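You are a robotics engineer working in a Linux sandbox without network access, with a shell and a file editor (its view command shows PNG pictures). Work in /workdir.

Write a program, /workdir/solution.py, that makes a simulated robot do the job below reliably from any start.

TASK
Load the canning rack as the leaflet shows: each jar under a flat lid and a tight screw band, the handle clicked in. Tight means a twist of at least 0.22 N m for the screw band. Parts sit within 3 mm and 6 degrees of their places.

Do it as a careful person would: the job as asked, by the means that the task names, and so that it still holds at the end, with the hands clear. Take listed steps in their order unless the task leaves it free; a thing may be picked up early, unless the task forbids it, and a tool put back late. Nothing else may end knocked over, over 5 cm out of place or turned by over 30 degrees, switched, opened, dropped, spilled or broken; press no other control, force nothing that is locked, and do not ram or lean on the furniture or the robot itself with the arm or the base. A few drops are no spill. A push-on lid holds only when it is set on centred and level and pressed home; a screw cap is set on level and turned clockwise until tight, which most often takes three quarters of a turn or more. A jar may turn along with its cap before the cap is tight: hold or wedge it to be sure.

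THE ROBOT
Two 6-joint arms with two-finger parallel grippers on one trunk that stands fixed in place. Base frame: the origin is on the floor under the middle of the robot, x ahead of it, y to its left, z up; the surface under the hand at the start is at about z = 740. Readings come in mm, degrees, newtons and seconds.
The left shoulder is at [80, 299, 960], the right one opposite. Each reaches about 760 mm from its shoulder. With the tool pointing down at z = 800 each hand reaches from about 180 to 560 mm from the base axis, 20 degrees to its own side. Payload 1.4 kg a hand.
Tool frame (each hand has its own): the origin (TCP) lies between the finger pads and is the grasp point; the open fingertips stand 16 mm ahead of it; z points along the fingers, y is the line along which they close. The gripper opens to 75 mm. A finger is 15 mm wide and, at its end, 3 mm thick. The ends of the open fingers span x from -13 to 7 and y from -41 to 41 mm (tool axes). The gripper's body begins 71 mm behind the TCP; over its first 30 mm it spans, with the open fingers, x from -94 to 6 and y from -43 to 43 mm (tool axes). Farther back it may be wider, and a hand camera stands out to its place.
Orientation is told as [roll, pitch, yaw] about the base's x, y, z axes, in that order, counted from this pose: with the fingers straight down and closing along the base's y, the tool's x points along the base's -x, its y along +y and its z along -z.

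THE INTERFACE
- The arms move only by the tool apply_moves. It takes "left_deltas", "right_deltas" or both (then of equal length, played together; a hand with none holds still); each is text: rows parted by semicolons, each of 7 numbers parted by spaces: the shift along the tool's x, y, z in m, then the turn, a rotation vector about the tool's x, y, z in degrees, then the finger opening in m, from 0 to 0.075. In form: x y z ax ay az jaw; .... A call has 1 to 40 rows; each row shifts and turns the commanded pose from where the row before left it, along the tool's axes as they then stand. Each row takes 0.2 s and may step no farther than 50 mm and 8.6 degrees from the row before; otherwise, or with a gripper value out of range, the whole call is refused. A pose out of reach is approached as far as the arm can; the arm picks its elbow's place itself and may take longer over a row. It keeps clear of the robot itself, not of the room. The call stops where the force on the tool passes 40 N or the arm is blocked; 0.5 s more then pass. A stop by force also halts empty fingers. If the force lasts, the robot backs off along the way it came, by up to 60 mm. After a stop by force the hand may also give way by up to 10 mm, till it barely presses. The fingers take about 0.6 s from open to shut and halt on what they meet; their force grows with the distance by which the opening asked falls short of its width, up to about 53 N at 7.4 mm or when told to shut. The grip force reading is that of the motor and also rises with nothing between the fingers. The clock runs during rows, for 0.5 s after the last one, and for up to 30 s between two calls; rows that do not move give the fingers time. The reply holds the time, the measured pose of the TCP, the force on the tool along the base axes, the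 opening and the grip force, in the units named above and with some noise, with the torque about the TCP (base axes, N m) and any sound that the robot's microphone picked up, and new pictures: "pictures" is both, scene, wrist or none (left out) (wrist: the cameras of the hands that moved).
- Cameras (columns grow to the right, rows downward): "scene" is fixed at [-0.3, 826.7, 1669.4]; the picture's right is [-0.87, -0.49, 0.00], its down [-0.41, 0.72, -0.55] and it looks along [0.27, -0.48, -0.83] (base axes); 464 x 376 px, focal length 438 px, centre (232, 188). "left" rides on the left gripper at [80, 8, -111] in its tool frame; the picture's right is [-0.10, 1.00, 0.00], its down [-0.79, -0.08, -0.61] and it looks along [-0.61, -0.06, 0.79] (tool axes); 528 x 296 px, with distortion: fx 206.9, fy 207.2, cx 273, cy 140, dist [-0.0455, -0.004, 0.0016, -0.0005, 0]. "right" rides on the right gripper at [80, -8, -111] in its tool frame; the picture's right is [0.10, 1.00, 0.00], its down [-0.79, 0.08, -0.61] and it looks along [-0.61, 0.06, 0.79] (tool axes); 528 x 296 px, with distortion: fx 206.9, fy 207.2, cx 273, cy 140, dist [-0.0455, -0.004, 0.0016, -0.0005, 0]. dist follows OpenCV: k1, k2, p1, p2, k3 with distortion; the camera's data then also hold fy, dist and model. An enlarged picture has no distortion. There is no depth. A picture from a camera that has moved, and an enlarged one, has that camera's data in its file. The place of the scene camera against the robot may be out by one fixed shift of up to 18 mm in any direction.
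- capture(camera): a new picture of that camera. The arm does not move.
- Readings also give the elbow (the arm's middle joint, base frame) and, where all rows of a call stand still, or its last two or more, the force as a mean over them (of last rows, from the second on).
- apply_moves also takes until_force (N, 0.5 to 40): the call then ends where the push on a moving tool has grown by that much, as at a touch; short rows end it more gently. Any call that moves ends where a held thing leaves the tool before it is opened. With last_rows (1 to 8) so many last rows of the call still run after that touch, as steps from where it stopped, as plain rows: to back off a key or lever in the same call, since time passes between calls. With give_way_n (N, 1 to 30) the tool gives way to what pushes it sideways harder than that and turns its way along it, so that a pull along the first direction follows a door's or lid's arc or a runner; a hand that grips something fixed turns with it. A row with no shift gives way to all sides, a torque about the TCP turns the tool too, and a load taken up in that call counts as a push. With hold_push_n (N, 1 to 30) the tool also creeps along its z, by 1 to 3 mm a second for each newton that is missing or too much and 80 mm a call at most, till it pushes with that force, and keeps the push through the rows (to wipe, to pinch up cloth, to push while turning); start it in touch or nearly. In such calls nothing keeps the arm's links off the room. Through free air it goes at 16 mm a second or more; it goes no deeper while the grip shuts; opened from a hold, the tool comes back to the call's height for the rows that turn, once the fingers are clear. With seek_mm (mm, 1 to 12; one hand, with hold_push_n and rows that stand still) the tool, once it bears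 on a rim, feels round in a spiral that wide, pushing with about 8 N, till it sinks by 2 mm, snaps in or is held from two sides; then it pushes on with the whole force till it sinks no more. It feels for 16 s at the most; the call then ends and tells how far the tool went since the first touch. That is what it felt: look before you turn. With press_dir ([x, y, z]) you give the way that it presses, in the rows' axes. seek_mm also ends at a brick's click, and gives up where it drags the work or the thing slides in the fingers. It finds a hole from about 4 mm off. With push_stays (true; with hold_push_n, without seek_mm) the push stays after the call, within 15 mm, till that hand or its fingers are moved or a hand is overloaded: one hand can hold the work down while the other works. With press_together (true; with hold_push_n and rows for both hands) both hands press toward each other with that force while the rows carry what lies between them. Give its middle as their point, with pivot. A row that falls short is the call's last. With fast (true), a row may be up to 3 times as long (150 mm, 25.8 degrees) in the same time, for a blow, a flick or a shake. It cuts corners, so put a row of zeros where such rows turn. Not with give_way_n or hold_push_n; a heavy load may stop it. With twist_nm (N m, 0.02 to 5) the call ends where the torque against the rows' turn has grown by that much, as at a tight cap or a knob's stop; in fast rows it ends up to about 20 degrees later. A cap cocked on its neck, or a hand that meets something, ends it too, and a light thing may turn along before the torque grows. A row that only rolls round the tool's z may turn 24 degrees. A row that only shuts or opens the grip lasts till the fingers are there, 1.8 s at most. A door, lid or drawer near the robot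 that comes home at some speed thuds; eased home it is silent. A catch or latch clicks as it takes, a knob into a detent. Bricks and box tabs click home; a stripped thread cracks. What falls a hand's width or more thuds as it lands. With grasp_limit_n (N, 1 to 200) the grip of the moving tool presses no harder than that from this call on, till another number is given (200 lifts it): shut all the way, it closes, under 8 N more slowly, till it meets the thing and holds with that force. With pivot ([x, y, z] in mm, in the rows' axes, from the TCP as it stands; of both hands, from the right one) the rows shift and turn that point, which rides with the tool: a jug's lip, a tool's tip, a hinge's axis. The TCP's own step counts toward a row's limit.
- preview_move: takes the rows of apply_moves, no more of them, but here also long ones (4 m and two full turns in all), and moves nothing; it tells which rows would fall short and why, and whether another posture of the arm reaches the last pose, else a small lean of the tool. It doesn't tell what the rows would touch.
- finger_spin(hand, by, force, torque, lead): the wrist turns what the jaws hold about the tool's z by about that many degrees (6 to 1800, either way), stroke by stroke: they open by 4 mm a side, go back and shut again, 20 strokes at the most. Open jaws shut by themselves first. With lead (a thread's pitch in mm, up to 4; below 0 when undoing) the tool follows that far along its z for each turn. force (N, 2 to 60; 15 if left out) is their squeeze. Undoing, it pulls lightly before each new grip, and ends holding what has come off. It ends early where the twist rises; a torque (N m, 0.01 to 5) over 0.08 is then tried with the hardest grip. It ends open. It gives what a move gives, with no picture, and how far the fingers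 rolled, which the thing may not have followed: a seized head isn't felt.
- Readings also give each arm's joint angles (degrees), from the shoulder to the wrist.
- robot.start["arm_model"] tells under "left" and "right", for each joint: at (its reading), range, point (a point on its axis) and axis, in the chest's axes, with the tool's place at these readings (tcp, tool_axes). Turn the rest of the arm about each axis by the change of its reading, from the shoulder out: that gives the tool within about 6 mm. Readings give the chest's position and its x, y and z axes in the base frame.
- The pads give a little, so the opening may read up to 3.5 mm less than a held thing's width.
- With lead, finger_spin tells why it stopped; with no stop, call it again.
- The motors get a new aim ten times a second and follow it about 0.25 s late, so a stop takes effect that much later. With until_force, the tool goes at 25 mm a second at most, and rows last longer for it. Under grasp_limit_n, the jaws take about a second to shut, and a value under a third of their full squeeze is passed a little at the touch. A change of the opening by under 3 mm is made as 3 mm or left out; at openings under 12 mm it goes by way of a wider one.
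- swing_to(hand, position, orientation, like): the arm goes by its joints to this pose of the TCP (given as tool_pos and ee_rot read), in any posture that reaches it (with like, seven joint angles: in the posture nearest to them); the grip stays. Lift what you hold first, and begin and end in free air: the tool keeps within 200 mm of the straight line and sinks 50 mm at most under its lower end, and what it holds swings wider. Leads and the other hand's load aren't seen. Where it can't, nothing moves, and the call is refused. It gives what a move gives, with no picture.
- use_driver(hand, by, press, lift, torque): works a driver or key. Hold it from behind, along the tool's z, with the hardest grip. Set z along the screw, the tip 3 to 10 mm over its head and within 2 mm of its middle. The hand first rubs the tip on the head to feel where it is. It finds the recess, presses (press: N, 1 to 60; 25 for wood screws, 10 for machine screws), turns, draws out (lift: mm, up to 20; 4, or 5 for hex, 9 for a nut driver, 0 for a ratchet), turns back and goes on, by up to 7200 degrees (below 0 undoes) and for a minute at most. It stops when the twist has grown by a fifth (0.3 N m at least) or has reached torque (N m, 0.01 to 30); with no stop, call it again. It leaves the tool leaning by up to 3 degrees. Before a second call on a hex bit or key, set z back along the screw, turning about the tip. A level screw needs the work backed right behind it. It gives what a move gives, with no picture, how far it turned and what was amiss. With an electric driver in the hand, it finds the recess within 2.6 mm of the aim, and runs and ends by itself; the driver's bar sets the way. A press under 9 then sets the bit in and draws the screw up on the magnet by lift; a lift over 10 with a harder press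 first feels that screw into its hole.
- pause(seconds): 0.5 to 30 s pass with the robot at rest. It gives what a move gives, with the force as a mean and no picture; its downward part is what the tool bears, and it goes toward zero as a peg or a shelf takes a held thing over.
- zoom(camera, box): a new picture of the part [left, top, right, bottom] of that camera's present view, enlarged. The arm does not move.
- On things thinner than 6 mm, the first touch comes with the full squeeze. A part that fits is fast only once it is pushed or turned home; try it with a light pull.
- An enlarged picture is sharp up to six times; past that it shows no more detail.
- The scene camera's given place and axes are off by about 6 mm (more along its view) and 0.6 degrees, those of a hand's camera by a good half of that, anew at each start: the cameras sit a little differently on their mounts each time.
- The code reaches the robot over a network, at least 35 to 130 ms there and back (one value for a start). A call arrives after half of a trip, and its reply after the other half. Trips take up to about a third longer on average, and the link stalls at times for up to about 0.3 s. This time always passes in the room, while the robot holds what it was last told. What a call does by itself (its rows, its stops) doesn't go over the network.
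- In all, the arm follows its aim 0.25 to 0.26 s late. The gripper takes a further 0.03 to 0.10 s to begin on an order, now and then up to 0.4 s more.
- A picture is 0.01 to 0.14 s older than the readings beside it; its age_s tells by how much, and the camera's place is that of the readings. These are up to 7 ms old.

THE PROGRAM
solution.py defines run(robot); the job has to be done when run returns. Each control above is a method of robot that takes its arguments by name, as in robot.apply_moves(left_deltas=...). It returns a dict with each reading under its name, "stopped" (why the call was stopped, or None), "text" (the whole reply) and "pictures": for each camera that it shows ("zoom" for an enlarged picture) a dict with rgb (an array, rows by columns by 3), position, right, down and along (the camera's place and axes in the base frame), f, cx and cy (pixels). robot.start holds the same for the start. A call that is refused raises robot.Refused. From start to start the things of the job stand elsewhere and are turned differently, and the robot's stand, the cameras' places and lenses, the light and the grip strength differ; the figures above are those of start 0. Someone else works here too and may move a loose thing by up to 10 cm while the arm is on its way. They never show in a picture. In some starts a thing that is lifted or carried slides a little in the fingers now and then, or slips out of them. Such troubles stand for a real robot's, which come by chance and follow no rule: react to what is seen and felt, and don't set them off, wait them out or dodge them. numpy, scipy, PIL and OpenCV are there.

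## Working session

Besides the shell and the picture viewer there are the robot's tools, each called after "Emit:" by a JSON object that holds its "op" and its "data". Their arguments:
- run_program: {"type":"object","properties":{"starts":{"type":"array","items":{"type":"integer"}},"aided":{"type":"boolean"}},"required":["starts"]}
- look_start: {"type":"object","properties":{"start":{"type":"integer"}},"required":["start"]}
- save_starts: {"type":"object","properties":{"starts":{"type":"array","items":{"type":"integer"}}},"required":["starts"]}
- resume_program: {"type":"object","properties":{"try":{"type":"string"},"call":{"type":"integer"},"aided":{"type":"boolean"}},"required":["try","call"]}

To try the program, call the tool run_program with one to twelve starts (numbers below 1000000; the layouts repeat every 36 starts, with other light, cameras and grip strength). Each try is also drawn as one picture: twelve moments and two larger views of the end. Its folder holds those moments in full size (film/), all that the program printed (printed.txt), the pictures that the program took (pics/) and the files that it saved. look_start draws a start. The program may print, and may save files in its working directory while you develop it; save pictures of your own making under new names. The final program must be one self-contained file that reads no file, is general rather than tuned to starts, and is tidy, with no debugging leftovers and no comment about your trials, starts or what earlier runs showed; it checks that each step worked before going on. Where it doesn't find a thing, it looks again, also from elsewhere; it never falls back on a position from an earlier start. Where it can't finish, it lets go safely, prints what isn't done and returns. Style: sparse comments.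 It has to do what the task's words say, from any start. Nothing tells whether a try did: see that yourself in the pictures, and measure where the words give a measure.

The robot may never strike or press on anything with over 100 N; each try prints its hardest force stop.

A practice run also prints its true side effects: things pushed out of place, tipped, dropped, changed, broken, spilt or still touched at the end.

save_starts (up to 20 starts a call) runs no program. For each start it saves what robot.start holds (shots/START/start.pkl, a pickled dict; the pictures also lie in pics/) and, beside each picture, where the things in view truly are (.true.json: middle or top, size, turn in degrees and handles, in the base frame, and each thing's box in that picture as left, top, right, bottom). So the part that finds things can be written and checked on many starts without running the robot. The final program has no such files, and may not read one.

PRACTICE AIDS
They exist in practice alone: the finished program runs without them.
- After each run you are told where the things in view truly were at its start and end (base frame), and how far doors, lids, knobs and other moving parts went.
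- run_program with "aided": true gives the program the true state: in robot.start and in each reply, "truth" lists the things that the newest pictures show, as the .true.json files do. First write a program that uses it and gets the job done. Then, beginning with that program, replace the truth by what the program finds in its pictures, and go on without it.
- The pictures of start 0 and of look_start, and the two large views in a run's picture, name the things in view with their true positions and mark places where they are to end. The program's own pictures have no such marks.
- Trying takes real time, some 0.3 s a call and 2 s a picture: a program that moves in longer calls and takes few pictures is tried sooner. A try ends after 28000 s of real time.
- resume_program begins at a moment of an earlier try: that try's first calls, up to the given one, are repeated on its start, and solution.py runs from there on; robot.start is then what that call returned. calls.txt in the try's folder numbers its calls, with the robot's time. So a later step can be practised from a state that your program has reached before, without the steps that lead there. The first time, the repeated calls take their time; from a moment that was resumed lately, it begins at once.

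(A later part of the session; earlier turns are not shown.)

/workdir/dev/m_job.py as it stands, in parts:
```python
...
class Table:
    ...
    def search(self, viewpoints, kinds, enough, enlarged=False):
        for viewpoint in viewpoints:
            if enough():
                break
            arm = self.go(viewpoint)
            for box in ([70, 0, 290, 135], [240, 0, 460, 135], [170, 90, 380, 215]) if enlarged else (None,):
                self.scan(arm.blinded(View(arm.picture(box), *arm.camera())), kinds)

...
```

```bash
cd /workdir/runs; grep -h "lid off" 027_start*/notes.txt | python3 -c "
import sys,re
R=[]
for l in sys.stdin:
    m=re.search(r'lid off \[([^\]]*)\] ([\d.]+) (\(([^)]*)\)|None)',l)
    t=m[4].split() if m[4] else None
    R.append((float(m[2]),t and int(t[4]),m[1]))
R.sort(key=lambda r:r[0])
print(len(R)); print([(a,b) for a,b,c in R])
"; grep -h "target lid" 027_start*/notes.txt | python3 -c "
import sys,re
R=[]
for l in sys.stdin:
    m=re.search(r'target lid \[([^\]]*)\] ([\d.]+) (\(([^)]*)\)|None)',l)
    t=m[4].split() if m[4] else None
    R.append((float(m[2]),t and int(t[4])))
R.sort(key=lambda r:r[0])
print(len(R)); print(R)
"
```

```text
72
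[(0.11, 0), (0.19, 0), (0.22, 0), (0.23, 0), (0.25, 0), (0.25, 0), (0.27, 0), (0.27, 0), (0.27, 0), (0.28, 0), (0.28, 0), (0.3, 0), (0.31, 0), (0.32, 0), (0.32, 0), (0.34, 0), (0.35, 0), (0.35, 0), (0.36, 0), (0.37, 0), (0.38, 0), (0.39, 0), (0.4, 0), (0.41, 0), (0.42, 0), (0.43, 0), (0.46, 0), (0.47, 0), (0.48, 0), (0.49, 0), (0.5, 0), (0.5, 0), (0.5, 0), (0.5, 0), (0.53, 0), (0.53, 0), (0.54, 0), (0.55, 0), (0.55, 0), (0.56, 0), (0.6, 0), (0.66, 0), (0.67, 0), (0.77, 0), (0.77, 0), (0.78, 0), (0.79, 0), (0.8, 0), (0.87, 0), (1.02, 0), (1.11, 0), (1.22, 0), (1.28, 0), (1.53, 0), (1.74, 0), (1.77, 0), (1.82, 0), (1.88, 0), (1.93, 0), (1.94, 0), (2.02, 0), (2.34, 0), (2.46, 3), (2.5, 3), (2.65, 3), (2.94, 3), (2.97, 3), (3.5, 4), (4.36, 5), (4.9, 5), (5.84, 6), (6.56, 7)]
62
[(0.16, 0), (0.25, 0), (0.3, 0), (0.33, 0), (0.36, 0), (0.36, 0), (0.41, 0), (0.44, 0), (0.46, 0), (0.47, 0), (0.47, 0), (0.48, 0), (0.48, 0), (0.49, 0), (0.49, 0), (0.49, 0), (0.5, 0), (0.5, 0), (0.52, 0), (0.55, 0), (0.58, 0), (0.61, 0), (0.63, 0), (0.64, 0), (0.64, 0), (0.67, 0), (0.68, 0), (0.69, 0), (0.71, 0), (0.72, 0), (0.73, 0), (0.79, 0), (0.79, 0), (0.8, 0), (0.94, 0), (0.97, 0), (0.98, 0), (1.0, 0), (1.02, 0), (1.3, 0), (1.36, 0), (1.42, 0), (1.45, 0), (1.49, 0), (1.59, 0), (1.77, 0), (1.78, 0), (1.8, 0), (1.85, 0), (1.88, 0), (1.89, 0), (2.01, 0), (2.24, 0), (2.29, 0), (2.43, 0), (2.7, 0), (3.31, 0), (3.99, 0), (4.61, 3), (4.76, 3), (4.82, 3), (4.83, 3)]
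```

```bash
cd /workdir/runs; grep -E "== . \(5 5 5 5 5 5|socket|rod |land|push|TROUBLE|!!|pick left handle" 027_start17/notes.txt | tail -75 | head -40 | cut -c1-150; for s in 4 7 8 9 11 12 13; do echo S$s; grep -E " rod | land | push " 027_start$s/notes.txt | cut -c1-120; done
```

```text
1296 1735s push 8 [-60.6 4.7 -43.6] False
1307 1749s land [0.0 2.2 0.0] [-2.6 3.0 -3.5] -17.34
1308 1751s push 8 [-60.7 6.3 -43.8] False
1317 1763s land [-4.4 0.0 0.0] [-5.7 0.5 -2.7] -16.36
1318 1764s push 8 [-63.1 6.3 -40.9] False
1329 1779s land [4.4 0.0 0.0] [2.4 -0.1 -3.1] -17.87
1330 1781s push 8 [-59.4 6.1 -43.1] False
1339 1793s land [-2.2 -2.2 0.0] [-5.2 -2.2 -5.2] -19.61
1340 1794s push 8 [-68.6 5.3 -45.5] False
1346 1803s land [-2.2 2.2 0.0] [-3.9 2.8 -3.5] -18.18
1347 1805s push 8 [-65.0 6.2 -45.2] False
1357 1818s land [2.2 -2.2 0.0] [-0.2 -2.7 -4.4] -19.92
1358 1820s push 8 [-61.4 4.7 -44.5] False
1368 1833s land [2.2 2.2 0.0] [-0.6 2.1 -5.1] -20.58
1369 1835s push 8 [-60.6 5.7 -47.7] False
1380 1849s land [-4.4 -2.2 0.0] [-8.0 -0.9 -5.6] -19.71
1381 1851s push 8 [-67.3 4.8 -44.5] False
1392 1866s land [-4.4 2.2 0.0] [-7.3 1.1 -4.7] -18.92
1393 1867s push 8 [-67.6 4.0 -45.0] False
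1402 1879s land [4.4 -2.2 0.0] [1.1 -2.0 -5.3] -21.52
1403 1881s push 8 [-60.4 4.1 -46.4] False
1414 1896s land [4.4 2.2 0.0] [2.5 2.3 -3.1] -18.89
1415 1897s push 8 [-60.0 3.4 -45.6] False
1426 1912s land [-6.6 0.0 0.0] [-8.2 0.9 -4.2] -18.59
1427 1913s push 8 [-69.5 4.5 -43.5] False
1438 1928s land [6.6 0.0 0.0] [6.3 -0.6 -3.9] -20.17
1439 1930s push 8 [-54.7 5.1 -46.5] False
1450 1944s land [-6.6 -2.2 0.0] [-7.7 -1.8 -4.6] -19.81
1451 1946s push 8 [-69.8 4.5 -45.8] False
1462 1960s land [-6.6 2.2 0.0] [-9.8 3.4 -5.3] -20.07
1463 1962s push 8 [-72.5 5.9 -45.9] False
1474 1977s land [6.6 -2.2 0.0] [4.6 -1.8 -3.7] -20.01
1475 1978s push 8 [-61.0 4.8 -45.1] False
1484 1991s land [6.6 2.2 0.0] [4.4 2.4 -4.2] -20.89
1485 1992s push 8 [-59.6 4.9 -48.3] False
1487 1995s TROUBLE the handle does not go into its socket
1489 1997s == 5 (5 5 5 5 5 5)
1493 1999s socket [-0.33 0.07 -0.00]
1496 2002s rod 25.41 [-3.5 1.4 0.0] 0.21 True
1505 2014s land [0.00 0.00 0.00] [-1.6 -1.5 -2.9] -17.87
S4
908 1225s rod 24.95 [-0.2 3.0 -0.0] 0.86 True
913 1232s land [0.00 0.00 0.00] [-0.3 0.9 -1.8] -12.30
914 1233s push 8 [2.3 3.7 -21.9] True
S7
1281 1704s rod 37.62 [5.0 1.3 -0.0] 0.59 False
1287 1712s land [0.00 0.00 0.00] [-0.78 -1.17 -0.82] -20.91
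1288 1713s push 8 [-1.9 0.1 -20.8] False
1289 1714s push 12 [1.2 0.2 -20.4] False
1290 1716s push 16 [3.6 0.5 -21.6] True
S8
839 1180s rod 41.82 [2.7 2.7 0.0] 0.64 False
847 1190s land [0.00 0.00 0.00] [0.1 1.5 1.8] 2.46
854 1200s land [0.00 0.00 0.00] [-2.7 -0.9 -0.6] -18.26
855 1201s push 8 [-4.0 3.9 -18.1] False
856 1203s push 12 [-2.7 5.1 -21.0] False
857 1204s push 16 [0.4 4.2 -22.3] True
S9
799 1084s rod 30.43 [0.02 -0.43 0.00] 0.66 False
804 1091s land [0.00 0.00 0.00] [-0.1 -1.1 -1.8] -15.61
805 1092s push 8 [1.8 0.0 -21.8] True
S11
763 1022s rod 20.31 [-0.01 -0.30 0.00] 0.95 True
768 1028s land [0.00 0.00 0.00] [0.77 -0.04 1.48] 1.80
775 1037s land [0.00 0.00 0.00] [0.15 -0.81 1.48] 1.55
782 1046s land [-2.2 0.0 0.0] [-1.7 -0.5 0.7] -9.20
783 1047s push 8 [-5.3 1.2 -22.2] True
S12
831 1184s rod 38.39 [4.2 0.3 -0.0] 0.67 False
837 1193s land [0.00 0.00 0.00] [0.9 0.7 1.8] 2.41
844 1203s land [0.00 0.00 0.00] [-2.5 -0.1 -0.9] -19.33
845 1204s push 8 [-1.9 1.9 -19.8] False
846 1206s push 12 [3.7 0.2 -20.2] False
847 1207s push 16 [5.0 0.0 -21.4] True
S13
805 1094s rod 16.27 [0.4 -2.3 -0.0] 0.91 True
813 1105s land [0.00 0.00 0.00] [0.29 -0.43 -0.65] -9.68
814 1106s push 8 [-0.8 -1.2 -22.6] True
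```

```bash
cd /workdir/runs; grep -E -B1 -A2 " pinch " 02[3-7]_start*/notes.txt | grep -E "lid off|pinch|width" | cut -c1-150 | head -60; grep -E "lid off|target lid" 027_start18/notes.txt | cut -c1-140| head -20;  grep -E " rod | land | push " 027_start17/notes.txt | head -5
```

```text
026_start16/notes.txt:255 410s pinch -4.86 30 [1.38 0.15 1.29]
026_start16/notes.txt-256 411s   width 47.40
026_start18/notes.txt:340 511s pinch 8.78 34 [-1.6 0.3 -4.8]
026_start18/notes.txt-341 512s   width 47.30
026_start18/notes.txt:346 520s pinch 2.25 25 [1.17 -0.15 1.19]
026_start18/notes.txt-347 522s   width 47.30
026_start18/notes.txt:586 841s pinch 1.76 15 [2.8 1.4 8.5]
026_start18/notes.txt-587 843s   width 47.30
026_start18/notes.txt:598 856s pinch 1.58 15 [-0.1 -0.5 8.3]
026_start18/notes.txt-599 857s   width 46.00
026_start18/notes.txt:608 870s pinch 86.45 10 [0.73 -0.48 1.17]
026_start18/notes.txt-609 871s   width 46.50
026_start18/notes.txt:620 885s pinch -83.88 10 [-2.5 0.2 -3.5]
026_start18/notes.txt-621 886s   width 47.30
026_start18/notes.txt:634 906s pinch -85.78 10 [1.5 0.3 1.7]
026_start18/notes.txt-635 907s   width 47.60
026_start18/notes.txt:643 919s pinch -0.74 15 [0.51 -0.98 1.48]
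026_start18/notes.txt-644 921s   width 47.60
026_start18/notes.txt:654 933s pinch -5.41 15 [3.0 -3.3 4.3]
026_start18/notes.txt:663 944s pinch -5.71 15 [-0.67 -0.55 0.45]
026_start18/notes.txt-664 945s   width 47.80
026_start18/notes.txt:670 954s pinch -0.40 15 [0.42 0.10 0.58]
026_start18/notes.txt-671 956s   width 50.20
026_start18/notes.txt:676 962s pinch -5.32 15 [0.12 0.80 1.43]
026_start18/notes.txt-677 963s   width 47.60
026_start4/notes.txt:719 1035s pinch -7.87 10 [-0.21 0.59 1.25]
026_start4/notes.txt-720 1037s   width 47.40
026_start6/notes.txt:182 283s pinch -6.11 20 [-1.10 0.09 -0.88]
026_start6/notes.txt-183 285s   width 47.40
026_start6/notes.txt:193 299s pinch 6.70 15 [1.06 -0.47 0.47]
026_start6/notes.txt-194 300s   width 47.30
026_start6/notes.txt:199 307s pinch 5.21 20 [0.80 0.76 1.24]
026_start6/notes.txt:244 369s pinch -3.42 10 [-0.8 0.1 -1.6]
026_start6/notes.txt-245 370s   width 47.40
026_start6/notes.txt:270 405s pinch 2.87 10 [-0.27 -0.22 0.10]
026_start6/notes.txt:291 436s pinch -4.29 10 [0.3 -1.0 1.6]
026_start6/notes.txt-292 438s   width 46.80
026_start6/notes.txt:324 487s pinch 0.79 10 [-0.40 0.85 0.71]
026_start6/notes.txt-325 489s   width 47.40
026_start7/notes.txt:240 356s pinch -1.84 10 [0.3 -0.5 1.8]
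026_start7/notes.txt-241 358s   width 47.80
026_start9/notes.txt:182 276s pinch 6.34 10 [-0.09 0.63 0.75]
026_start9/notes.txt-183 278s   width 47.40
026_start9/notes.txt:203 309s pinch 1.19 10 [-0.52 1.00 0.15]
026_start9/notes.txt-204 310s   width 47.40
026_start9/notes.txt:229 344s pinch -5.69 10 [0.98 0.36 1.45]
026_start9/notes.txt-230 346s   width 47.40
026_start9/notes.txt:276 408s pinch -1.67 10 [-0.13 1.09 0.24]
026_start9/notes.txt-277 408s   width 47.40
026_start9/notes.txt:303 442s pinch -6.57 10 [-0.99 0.39 -0.54]
026_start9/notes.txt-304 443s   width 47.70
026_start9/notes.txt:344 498s pinch 6.53 10 [0.6 0.5 1.7]
026_start9/notes.txt-345 500s   width 46.70
026_start9/notes.txt:382 548s pinch -6.81 10 [-0.57 -0.31 1.21]
026_start9/notes.txt-383 550s   width 47.40
026_start9/notes.txt:751 990s pinch -6.33 10 [0.15 0.53 1.10]
026_start9/notes.txt-752 991s   width 47.40
026_start9/notes.txt:793 1046s pinch -1.11 10 [-0.04 -0.43 -0.38]
026_start9/notes.txt-794 1047s   width 47.40
026_start9/notes.txt:800 1056s pinch -6.51 10 [-0.05 0.31 -0.43]
322 428s lid off [-1.7 2.2 1.0] 4.36 (615 256 822 -140 5) (618 254 784 113 0)
334 444s lid off [2.6 1.1 0.0] 0.54 (618 256 821 -136 0) (618 255 784 114 0)
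353 470s lid off [0.99 -0.19 -0.73] 0.50 (584 177 821 -141 0) (584 176 784 -30 0)
371 492s lid off [1.7 1.0 -0.3] 0.31 (567 323 821 -138 0) (566 324 784 7 0)
390 516s lid off [1.44 -0.84 -0.84] 0.25 (500 166 821 164 0) (500 166 784 132 0)
410 541s lid off [-0.92 1.03 0.90] 2.46 (480 314 822 -135 3) (483 314 784 -164 0)
426 560s lid off [1.01 -0.28 0.28] 1.93 (449 234 821 -168 0) (449 235 784 -130 0)
436 573s target lid [1.9 1.3 -0.1] 0.41 (618 256 821 -136 0)
513 674s target lid [1.26 -1.11 -0.95] 1.00 (584 177 821 -141 0)
587 780s target lid [2.2 0.2 -1.3] 0.61 (567 323 821 -139 0)
656 882s target lid [0.8 -2.1 -0.3] 2.70 (500 166 821 164 0)
753 1028s target lid [-0.24 0.66 0.60] 4.82 (480 314 822 -135 3)
763 1042s lid off [-1.34 1.37 1.08] 2.94 (480 314 822 -135 3) (483 314 784 -164 0)
773 1055s target lid [-0.75 0.71 0.70] 4.76 (480 314 822 -135 3)
783 1069s lid off [-0.88 1.46 0.89] 2.50 (480 314 822 -135 3) (483 314 784 -164 0)
793 1082s target lid [-0.77 0.65 0.43] 4.61 (480 314 822 -135 3)
803 1096s lid off [-1.05 1.02 0.89] 2.65 (480 314 822 -135 3) (483 314 784 -164 0)
814 1111s target lid [-0.57 0.65 0.44] 4.83 (480 314 822 -135 3)
824 1125s lid off [-1.14 1.10 0.95] 2.97 (480 314 822 -135 3) (483 314 784 -164 0)
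791 1055s rod 25.41 [-0.15 -0.32 -0.00] 0.95 True
799 1066s land [0.00 0.00 0.00] [0.1 -0.3 -1.7] -11.00
800 1067s push 8 [-11.5 0.4 -22.1] False
810 1080s land [0.00 0.00 0.00] [0.77 0.08 -0.28] 0.06
817 1089s land [-2.2 0.0 0.0] [-2.0 -0.4 -0.3] 0.31
```

```bash
cd /workdir/dev; cat m_vis.py
```

```text
# ---------------------------------------------------------------- cameras

def tones(rgb):
    """Brightness, redness and yellowness, in which edges count alike in shade and in glare."""
    r, g, b = np.moveaxis(np.log(np.asarray(rgb, np.float32) + 12), -1, 0)
    return np.stack([(r + g + b) / 3, 1.4 * (r - g), 1.4 * (g - b)], -1)


class View:
    """A picture with its lens and its place in the room."""

    def __init__(self, picture, p, axes):
        self.rgb, self.blurred = picture["rgb"], {}
        self.p, self.axes = p, axes
        self.focal = np.array([picture["f"], picture.get("fy", picture["f"])])
        self.dist = np.array(picture.get("dist", np.zeros(5)), float)
        self.centre = np.array([picture["cx"], picture["cy"]]) - (0.95 if self.dist.any() else 0.5)
        self.open = np.zeros(self.rgb.shape[:2], np.uint8)
        self.open[2:-2, 2:-2] = 1

    def placed(self, p, axes):
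        other = copy.copy(self)
        other.p, other.axes = p, axes
        return other

    def project(self, points):
        c = (np.asarray(points, float) - self.p) @ self.axes
        depth = np.maximum(c[..., 2], 1e-3)
        x, y = np.clip(c[..., 0] / depth, -1.9, 1.9), np.clip(c[..., 1] / depth, -1.1, 1.1)
        k1, k2, p1, p2, k3 = self.dist
        r2 = x * x + y * y
        gain = 1 + r2 * (k1 + r2 * (k2 + r2 * k3))
        return np.stack([x * gain + 2 * p1 * x * y + p2 * (r2 + 2 * x * x),
                         y * gain + p1 * (r2 + 2 * y * y) + 2 * p2 * x * y], -1) * self.focal + self.centre

    def scale(self, point):
        return self.focal[0] / np.linalg.norm(point - self.p)

    def onto(self, point, z):
        """Where the line of sight through a point meets a level."""
        return self.p + (point - self.p) * (z - self.p[2]) / (point[2] - self.p[2])

    def without(self, *solids):
        """The same view, blind where these convex clouds of points stand."""
        other = copy.copy(self)
        other.open = self.open.copy()
        for points in solids:
            cv2.fillConvexPoly(other.open, cv2.convexHull(np.rint(self.project(points)).astype(np.int32)), 0)
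        return other

    def free(self, pixels):
        h, w = self.open.shape
        at = np.rint(pixels).astype(int)
        return self.open[at[..., 1].clip(0, h - 1), at[..., 0].clip(0, w - 1)] > 0

    def sample(self, pixels, blur=0.0):
        if blur not in self.blurred:
            image = self.rgb.astype(np.float32)
            self.blurred[blur] = cv2.GaussianBlur(image, (0, 0), blur) if blur else image
        uv = np.asarray(pixels, np.float32)
        return cv2.remap(self.blurred[blur], uv[..., 0], uv[..., 1], cv2.INTER_LINEAR, borderMode=cv2.BORDER_REPLICATE)

    def footprint(self, z):
        """Middle and half width of what the picture shows well on a level."""
        grid = at_height(self.p, z) + lattice(20, 420, 420, 0)
        grid = grid[self.free(self.project(grid)) & (flat(grid - self.p) < 1.5 * (self.p[2] - z))]
        low, high = (grid.min(0), grid.max(0)) if len(grid) else (at_height(self.p, z),) * 2
        return (low + high) / 2, int((high - low).max() / 2 + 20)

    def from_above(self, centre, half, step=1.0, axes=np.eye(3)):
        """The picture as seen square on to a plane through centre, and where it is valid."""
        g = np.arange(-half, half + step / 2, step)
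        grid = centre + g[:, None, None] * axes[:, 0] + g[None, :, None] * axes[:, 1]
        pixels = self.project(grid)
        blur = round(0.3 * step * self.scale(centre), 1)
        return self.sample(pixels, blur if blur > 0.4 else 0.0), self.free(pixels), grid


def peaks(score, size, least):
    i, j = np.nonzero((score == ndimage.maximum_filter(score, size)) & (score > least))
    order = np.argsort(-score[i, j])
    return i[order], j[order]


# ---------------------------------------------------------------- outlines

def normals_of(view, points, tangents):
    pixels = view.project(points)
    along = view.project(points + 0.01 * tangents) - pixels
    return pixels, along[..., ::-1] * [1, -1] / (np.linalg.norm(along, axis=-1, keepdims=True) + 1e-12)


def find_edges(view, pixels, normals, reach, weights):
    """Offsets along the normals to the best edges nearby, and how clear they are."""
    offsets = np.arange(-reach - 1, reach + 1.1, 0.5)
    grid = pixels[:, None] + offsets[None, :, None] * normals[:, None]
    along = normals[:, ::-1] * [-1, 1]
    colour = sum(view.sample(grid + s * along[:, None], 0.7) for s in (-2, -1, 0, 1, 2)) / 5
    t = tones(colour) * weights
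    steps = np.linalg.norm(t[:, 4:] - t[:, :-4], axis=-1) * view.free(grid[:, 2:-2])
    offsets, rows = offsets[2:-2], np.arange(len(pixels))
    k = np.clip((steps * np.exp(-0.5 * (offsets / reach) ** 2)).argmax(1), 2, len(offsets) - 3)
    # the edge lies where the colour itself is half way, not its logarithm
    window = colour[rows[:, None], k[:, None] + np.arange(-2, 7)]
    change = window[:, -1] - window[:, 0]
    share = ((window - window[:, :1]) * change[:, None]).sum(-1) / ((change ** 2).sum(-1)[:, None] + 1e-6)
    shift = np.clip(0.5 * (4.5 - share.clip(0, 1).sum(1)), -1, 1)
    return offsets[k] + shift, np.clip(steps[rows, k] / 0.2 - 0.25, 0, 1)


def fit_edges(view, edges, centre, axes, spread, weights):
    """Place and axes of a thing whose edges lie within 3 mm of the guess, and the share of them that is seen."""
    prior, scale, x = np.array(spread, float), view.scale(centre), np.zeros(5)

    def turned(v):
        return axes @ rot([v[3], v[4], 0])

    for reach in (3.0 * scale, 2.0 * scale, 1.2 * scale, 3, 2.5):
        def outline(v):
            return centre + v[:3] + edges[0] @ turned(v).T

        pixels, normals = normals_of(view, outline(x), edges[1] @ turned(x).T)
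        slopes = np.array([((view.project(outline(x + 0.1 * e)) - pixels) * normals).sum(1) / 0.1 for e in np.eye(5)]).T
        found, clear = find_edges(view, pixels, normals, max(reach, 2.5), weights)
        step, noise = np.zeros(5), 0.6 + 0.3 * scale
        for width in np.geomspace(max(reach, 2), max(reach / 4, 0.6), 6):
            weight = clear / (1 + ((found - slopes @ step) / width) ** 2) ** 2 / noise ** 2
            step = np.linalg.solve(slopes.T * weight @ slopes + np.diag(prior ** -2),
                                   slopes.T @ (weight * found) - x / prior ** 2)
        x = x + step
    hits = (np.abs(found - slopes @ step) < 0.7 + 0.1 * scale) & (clear > 0.2)
    return centre + x[:3], turned(x), hits.sum() / max(view.free(pixels).sum(), 0.7 * len(hits))


def along_line(corners, count):
    t = (np.arange(count)[:, None] + 0.5) / count
    points = np.concatenate([a + t * (b - a) for a, b in zip(corners, corners[1:])])
    return points, np.repeat(np.diff(corners, axis=0), count, 0)


def silhouette(view, profile, centre, axes):
    """Evenly spread points and tangents round a convex turned shape, in its own axes."""
    cloud = np.concatenate([circle(r, z, 10) for r, z in profile])
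    pixels = view.project(centre + cloud @ axes.T).astype(np.float32)
    hull = cv2.convexHull(pixels, returnPoints=False).ravel()
    hull = np.r_[hull, hull[0]]
    run = np.r_[0, np.cumsum(np.linalg.norm(np.diff(pixels[hull], axis=0), axis=1))]
    points = np.array([np.interp(np.arange(72) / 72 * run[-1], run, c) for c in cloud[hull].T]).T
    return points, np.roll(points, -1, 0) - np.roll(points, 1, 0)


def contrast(view, edges, centres, axes, weights, most, gap=0.6):
    """For each of many places: how much more of a tone lies inside the outline than outside."""
    pixels, normals = normals_of(view, centres[:, None] + edges[0] @ axes.T, edges[1] @ axes.T)
    gap = 1 + gap * view.scale(centres.mean(0))
    step = (tones(view.sample(pixels - gap * normals, 1.0)) - tones(view.sample(pixels + gap * normals, 1.0))) @ weights
    seen = view.free(pixels)
    return (step.clip(-most / 2, most) * seen).sum(1) / np.maximum(seen.sum(1), 0.8 * seen.shape[1]) / most


def lattice(step, *halves):
    return np.array(list(itertools.product(*(np.arange(-h, h + 0.01, step) for h in halves))))


# ---------------------------------------------------------------- jars, lids, bands and the handle

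# Circles about the middle of a thing's top: radius, height, and how far a point may face the camera to show
OUTLINE = {
    "jar": [(20.55, -7.4, -1, 0.2), (20.65, 0.0, 0.6, 1)],
    "lid": [(24.2, -0.1, -1, 0.15), (24.2, -2.1, 0.15, 1)],
    "band": [(19.85, 0.0, -1, 1), (26.8, -0.3, -1, 0.1)],
}
RINGS = {"jar": (-6.0, [20.5]), "lid": (-1.0, [24.5]), "band": (0.0, [20.0, 27.0])}
TONE_WEIGHTS = {"jar": (0.5, 1.0, 0.3), "lid": (0.6, 1.0, 1.0), "band": (1.0, 1.0, 1.0)}
KNOB = [(10.7, 0.0), (12.5, -0.7), (13.2, -2.5), (13.2, -32.0), (12.5, -33.8), (10.7, -34.5)]
KNOB_TOP = 911.0
JELLY_TONE = (0.0, 0.6, -0.8)
JELLY = [(19.4, 30.0), (24.0, 19.0), (24.0, -27.0), (21.0, -31.0)]


def ring_kernel(radius):
    i, j = np.mgrid[-31:32, -31:32].astype(np.float32)
    weight = np.exp(-0.5 * ((np.hypot(i, j) - radius) / 0.8) ** 2)
    angle = 2 * np.arctan2(j, i)
    return np.array([weight * np.cos(angle), weight * np.sin(angle), weight]) / weight.sum()


def ring_map(view, kind, centre, half, axes=np.eye(3)):
    """For each place round centre: how well the edges there run in this kind's circles."""
    height, radii = RINGS[kind]
    top, valid, grid = view.from_above(centre + height * axes[:, 2], half + 30, 1.0, axes)
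    t = cv2.GaussianBlur(tones(top) * np.float32(TONE_WEIGHTS[kind]), (0, 0), 0.8)
    gi, gj = (cv2.Sobel(t, -1, *d) / 8 for d in ((0, 1), (1, 0)))
    power = (gi * gi + gj * gj).sum(-1) + 0.025 ** 2
    valid = ndimage.binary_erosion(valid, iterations=2).astype(np.float32)
    fields = [valid * (gi * gi - gj * gj).sum(-1) / power, valid * 2 * (gi * gj).sum(-1) / power, valid]
    kernel = sum(ring_kernel(r) for r in radii) / len(radii)
    a, b, seen = (cv2.filter2D(f, -1, k.astype(np.float32))[30:-30, 30:-30] for f, k in zip(fields, kernel))
    return (a + b) / np.maximum(seen, 0.7), grid[30:-30, 30:-30] - height * axes[:, 2]


def fit_round(view, kind, centre, depth, lean, axes=np.eye(3)):
    ring = circle(1.0, 0, 3)
    facing = ring @ polar(1, bearing((view.p - centre) @ axes))
    parts = [(ring[(facing >= low) & (facing <= high)], r, z) for r, z, low, high in OUTLINE[kind]]
    edges = np.concatenate([u * r + z * UP for u, r, z in parts]), np.concatenate([np.cross(UP, u) for u, _, _ in parts])
    return fit_edges(view, edges, centre, axes, [20, 20, depth, lean, lean], TONE_WEIGHTS[kind])


def ring_tones(view, centre, axes, *radii, rank=50):
    pixels = view.project(centre + np.concatenate([circle(r, 0, 12) for r in radii]) @ axes.T)
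    seen = view.free(pixels)
    return np.percentile(tones(view.sample(pixels[None], 0.7))[0][seen if seen.any() else ~seen], rank, 0)


def measure(view, kind, guess, within=12, depth=6.0, axes=np.eye(3)):
    """The best fit of a jar's, lid's or band's top near the guess: middle, axes and the share of edges seen."""
    best = guess, axes, 0.0
    leans = [np.zeros(3)] + [polar(16, a) for a in range(0, 360, 60)] * (kind != "jar")
    for lean, drop in itertools.product(leans, [0] + [5, -5, 10] * (within > 5)):
        plane = rot(lean) @ axes
        score, grid = ring_map(view, kind, guess - drop * UP, within, plane)
        for start in grid[peaks(score, 5, max(0.7 * score.max(), 0.2))][:2]:
            fit = fit_round(view, kind, start, depth, 0.01 if kind == "jar" else 8.0, plane)
            best = max(best, fit, key=lambda f: f[2])
        if best[2] > 0.8:
            break
    return best


def coloured_like(view, kind, centre, axes):
    centre = centre + RINGS[kind][0] * axes[:, 2]
    inner, rim, outer = (ring_tones(view, centre, axes, *radii) for radii in ((5, 10, 15), (22.5, 24), (33, 37)))
    if kind == "jar":
        glaring = inner[0] > outer[0] - 0.2 and inner[1] > 0.08
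        red = ring_tones(view, centre, axes, 10, 16, rank=85)[1] > 0.8
        return inner[1] > 0.9 or ((glaring or red) and inner[2] < 0.25 + 0.2 * inner[1])
    if kind == "lid":
        glaring = inner[0] > 5.2 and rim[2] > 0.28 and inner[1] < 0.45
        return glaring or (min(inner[2], rim[2]) > 0.66 and inner[1] < 0.62 * inner[2])
    if centre[2] > PLATE + 55:
        return abs(rim[1]) < 0.28 and rim[2] < min(0.45, inner[2] - 0.15)
    return abs(rim[1]) < 0.28 and rim[2] < 0.38 and inner[2] < 0.75 and inner[0] < 5.3


def identify(view, kind, guess, within, depth, axis=UP):
    """Top and axis of a jar, lid or band near the guess, or None."""
    centre, axes, share = measure(view, kind, guess, within, depth, levelling(axis).T)
    needed = 0.5 if coloured_like(view, kind, centre, axes) else 0.85
    LOG.write(f"   identify {kind} {fmt(centre)} {fmt(centre - guess)} share {share:.2f}/{needed} lean {fmt(rotvec(axes))}\n")  #D
    return (centre, axes[:, 2]) if share > needed and np.linalg.norm(centre - guess) < within + 12 else None


def find_round(view, kind, z, allowed):
    """Merit and place of all that looks like this kind on a level."""
    score, grid = ring_map(view, kind, *view.footprint(z))
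    found = []
    for i, j in list(zip(*peaks(score, 25, 0.3)))[:30]:
        if allowed(grid[i, j]) and coloured_like(view, kind, grid[i, j], np.eye(3)):
            centre, axes, share = measure(view, kind, grid[i, j], 3)
            if share > 0.6 and share * score[i, j] > 0.27 and coloured_like(view, kind, centre, axes):
                found.append((share * score[i, j], view.onto(centre, z)))
    return found


def blobs(view, z, weights, radius, least):
    """Places on a level where a tone stands out from what lies round it."""
    top, valid, grid = view.from_above(*view.footprint(z), 2.0)
    field, valid = tones(top) @ np.float32(weights), valid.astype(np.float32)
    near, far = (cv2.GaussianBlur(field * valid, (0, 0), s) / (cv2.GaussianBlur(valid, (0, 0), s) + 1e-3)
                 for s in (radius / 4, radius))
    return grid[peaks((near - far) * valid, radius, least)][:5]


def measure_knob(view, guess, within=12, depth=4.0):
    edges = silhouette(view, KNOB, guess, np.eye(3))
    centres = guess + lattice(2.0, within, within, 0)
    merit = contrast(view, edges, centres, np.eye(3), [-1, 0, 0], 0.5)
    centre = centres[merit.argmax()]
    edges = silhouette(view, KNOB, centre, np.eye(3))
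    centre, _, share = fit_edges(view, edges, centre, np.eye(3), [20, 20, depth, 0.01, 0.01], (1, 0.5, 0.5))
    inside = ring_tones(view, centre - 16 * UP, np.eye(3), 3, 7)
    return share * merit.max() * (np.abs(inside[1:]).max() < 0.25), centre


def find_knob(view, allowed):
    fits = [measure_knob(view, at_height(spot, KNOB_TOP), 16) for spot in blobs(view, KNOB_TOP - 16, (-1, 0, 0), 14, 0.2)
            if allowed(spot)]
    return [(merit, view.onto(top, KNOB_TOP)) for merit, top in fits if merit > 0.4]


def measure_rod(view, tip, axis):
    """The middle of the rod's end, at the given height along it, and the share of its edges that is seen."""
    axes = levelling(axis).T
    edges = silhouette(view, [(4.0, 0.0), (4.0, 120.0)], tip, axes)
    edges = tuple(e[edges[0][:, 2] < 70] for e in edges)
    around = circle(1.0, 0, 10)
    around = around[around @ polar(1, bearing((view.p - tip) @ axes)) > 0.2]
    edges = np.r_[edges[0], 4 * around], np.r_[edges[1], np.cross(UP, around)]
    fits = [fit_edges(view, edges, tip + shift, axes, [4, 4, 0.01, 1, 1], (1, 0.5, 0.5)) for shift in lattice(4, 8, 8, 0)]
    return max(fits, key=lambda fit: fit[2] - flat(fit[0] - tip) / 100)[::2]


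def measure_socket(view, guess, within=10):
    around = circle(1.0, 0, 10)
    edges = 4.5 * around, np.cross(around, UP)
    centres = guess + lattice(0.5, within, within, 0)
    merit = contrast(view, edges, centres, np.eye(3), [-1, 0, 0], 0.4)
    centre, _, share = fit_edges(view, edges, centres[merit.argmax()], np.eye(3), [1, 1, 0.01, 0.01, 0.01], (1, 0, 0))
    return centre if merit.max() > 0.8 and share > 0.45 else None


def lying_axes(heading):
    return rz(heading) @ ry(90)


def measure_lying(view, guess, within=12):
    """Merit, middle and the mouth's heading of a jar on its side."""
    fits = []
    for heading in range(0, 360, 12):
        axes = lying_axes(heading)
        edges, centres = silhouette(view, JELLY, guess, axes), guess + lattice(3.0, within, within, 0)
        merit = contrast(view, edges, centres, axes, JELLY_TONE, 0.25, 2.5)
        fits.append((merit.max(), centres[merit.argmax()], heading))
    first = max(fits, key=lambda f: f[0])
    other = max((f for f in fits if abs(wrap(f[2] - first[2])) > 140), key=lambda f: f[0])
    fits = []
    for _, centre, rough in (first, other):
        for heading in rough + np.arange(-9, 10, 3.0):
            axes = lying_axes(heading)
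            edges, centres = silhouette(view, JELLY, centre, axes), centre + lattice(1.0, 3, 3, 0)
            merit = contrast(view, edges, centres, axes, JELLY_TONE, 0.25, 1.2)
            fits.append((merit.max(), centres[merit.argmax()], heading))
    return max(fits, key=lambda f: f[0])


def find_lying(view, allowed):
    fits = [measure_lying(view, spot) for spot in blobs(view, BOARD + 23, JELLY_TONE, 28, 0.1) if allowed(spot)]
    return [fit for fit in fits if fit[0] > 0.4]


# ---------------------------------------------------------------- the rack

RING_RADIUS = 85.0
HOLES = np.array([polar(r, 30 + 60 * k) for r in (40, 106) for k in range(6)]
                 + [polar(RING_RADIUS, 60 * k) + polar(12, 60 * k + 120 * j) for k in range(6) for j in range(3)])


def rack_holes(rack):
    return HOLES @ rz(rack[2]).T + at_height(rack, PLATE)


def dark_spots(view, centre, half):
    top, valid, grid = view.from_above(at_height(centre, PLATE), half)
    smooth = cv2.GaussianBlur(np.log(top.mean(-1) + 25), (0, 0), 2.8)
    xx, yy, xy = (cv2.Sobel(smooth, -1, i, j) / 4 for i, j in ((2, 0), (0, 2), (1, 1)))
    e = ((xx + yy) / 2 - np.hypot((xx - yy) / 2, xy)) * 2.8 ** 2
    i, j = peaks(e, 7, 0.1)
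    keep = ndimage.binary_erosion(valid, iterations=5)[i, j]
    i, j = i[keep], j[keep]
    di = (e[i - 1, j] - e[i + 1, j]) / (2 * (e[i - 1, j] - 2 * e[i, j] + e[i + 1, j]) - 1e-9)
    dj = (e[i, j - 1] - e[i, j + 1]) / (2 * (e[i, j - 1] - 2 * e[i, j] + e[i, j + 1]) - 1e-9)
    return grid[i, j] + np.c_[di, dj, 0 * di]


def vote_for_rack(spots, yaws, scales):
    best = (0.0, None, None)
    for yaw in yaws:
        for scale in scales:
            pattern = scale * HOLES @ rz(yaw).T
            votes = (spots[:, None, :2] - pattern[None, :, :2]).reshape(-1, 2)
            low = votes.min(0)
            cells = np.rint((votes - low) / 2).astype(int)
            tally = np.zeros(cells.max(0) + 1, np.float32)
            np.add.at(tally, tuple(cells.T), 1)
            tally = cv2.GaussianBlur(tally, (7, 7), 1.3, borderType=cv2.BORDER_CONSTANT)
            peak = np.unravel_index(tally.argmax(), tally.shape)
            if tally[peak] > best[0]:
                centre = low + 2 * np.array(peak)
                best = (tally[peak], np.r_[centre, yaw], pattern + at_height(centre, PLATE))
    return best[1:]


def match_rack(view, centre, half, yaws):
    """Rough rack pose, hole numbers and hole pixels in a view whose own pose may be degrees off."""
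    spots = dark_spots(view, centre, half)
    if len(spots) < 8:
        return None
    rack, expected = vote_for_rack(spots, yaws, (0.9, 0.95, 1.0, 1.05, 1.1))
    holes, fitted, x = rack_holes(rack), view, np.zeros(6)
    for tolerance in (6, 5, 3, 2):
        gaps = np.linalg.norm(spots[:, None] - expected[None], axis=-1)
        ids = np.nonzero(gaps.min(0) < tolerance)[0]
        if len(ids) < 8:
            return None
        pixels = fitted.project(spots[gaps.argmin(0)[ids]])

        def misfit(v):
            seen = view.placed(view.p + v[:3], rot(v[3:]) @ view.axes).project(holes[ids])
            return np.r_[(seen - pixels).ravel() / 0.3, v / [25, 25, 25, 5, 5, 5]]

        x = least_squares(misfit, x, loss="soft_l1").x
        fitted = view.placed(view.p + x[:3], rot(x[3:]) @ view.axes)
        spots, expected = dark_spots(fitted, rack, 130), holes
        if len(spots) < 8:
            return None
    return (rack, ids, pixels) if len(ids) >= 13 else None


def track_rack(view, rack, within, turn):
    """The rack's pose near the given one, the plate's height, and how many holes tell so."""
    spots = dark_spots(view, rack, 125 + within)
    best = (0.0, None, None)
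    for yaw in np.arange(-turn, turn + 0.1, 1.5):
        offsets = spots[:, None] - rack_holes(rack + [0, 0, yaw])[None]
        near = np.argwhere(flat(offsets) < within)
        shifts = offsets[tuple(near.T)]
        agree = np.exp(-(flat(shifts[:, None] - shifts[None]) / 2.5) ** 2)
        if len(near) and agree.sum(1).max() > best[0]:
            k = agree.sum(1).argmax()
            best = agree[k].sum(), near[agree[k] > 0.25], np.r_[shifts[k, :2], yaw, 0]
    if best[0] < 2:
        return rack, PLATE, 0
    pixels, scale = view.project(spots[best[1][:, 0]]), view.scale(at_height(rack, PLATE))

    def misfit(x):
        seen = view.project(rack_holes(rack + x[:3])[best[1][:, 1]] + x[3] * UP)
        return np.r_[(seen - pixels).ravel() / scale / 0.4, x[2] / turn, x[3] / 3]

    fit = least_squares(misfit, best[2], loss="cauchy")
    return rack + fit.x[:3], PLATE + fit.x[3], int((flat(fit.fun[:-2].reshape(-1, 2)) < 3).sum())
```

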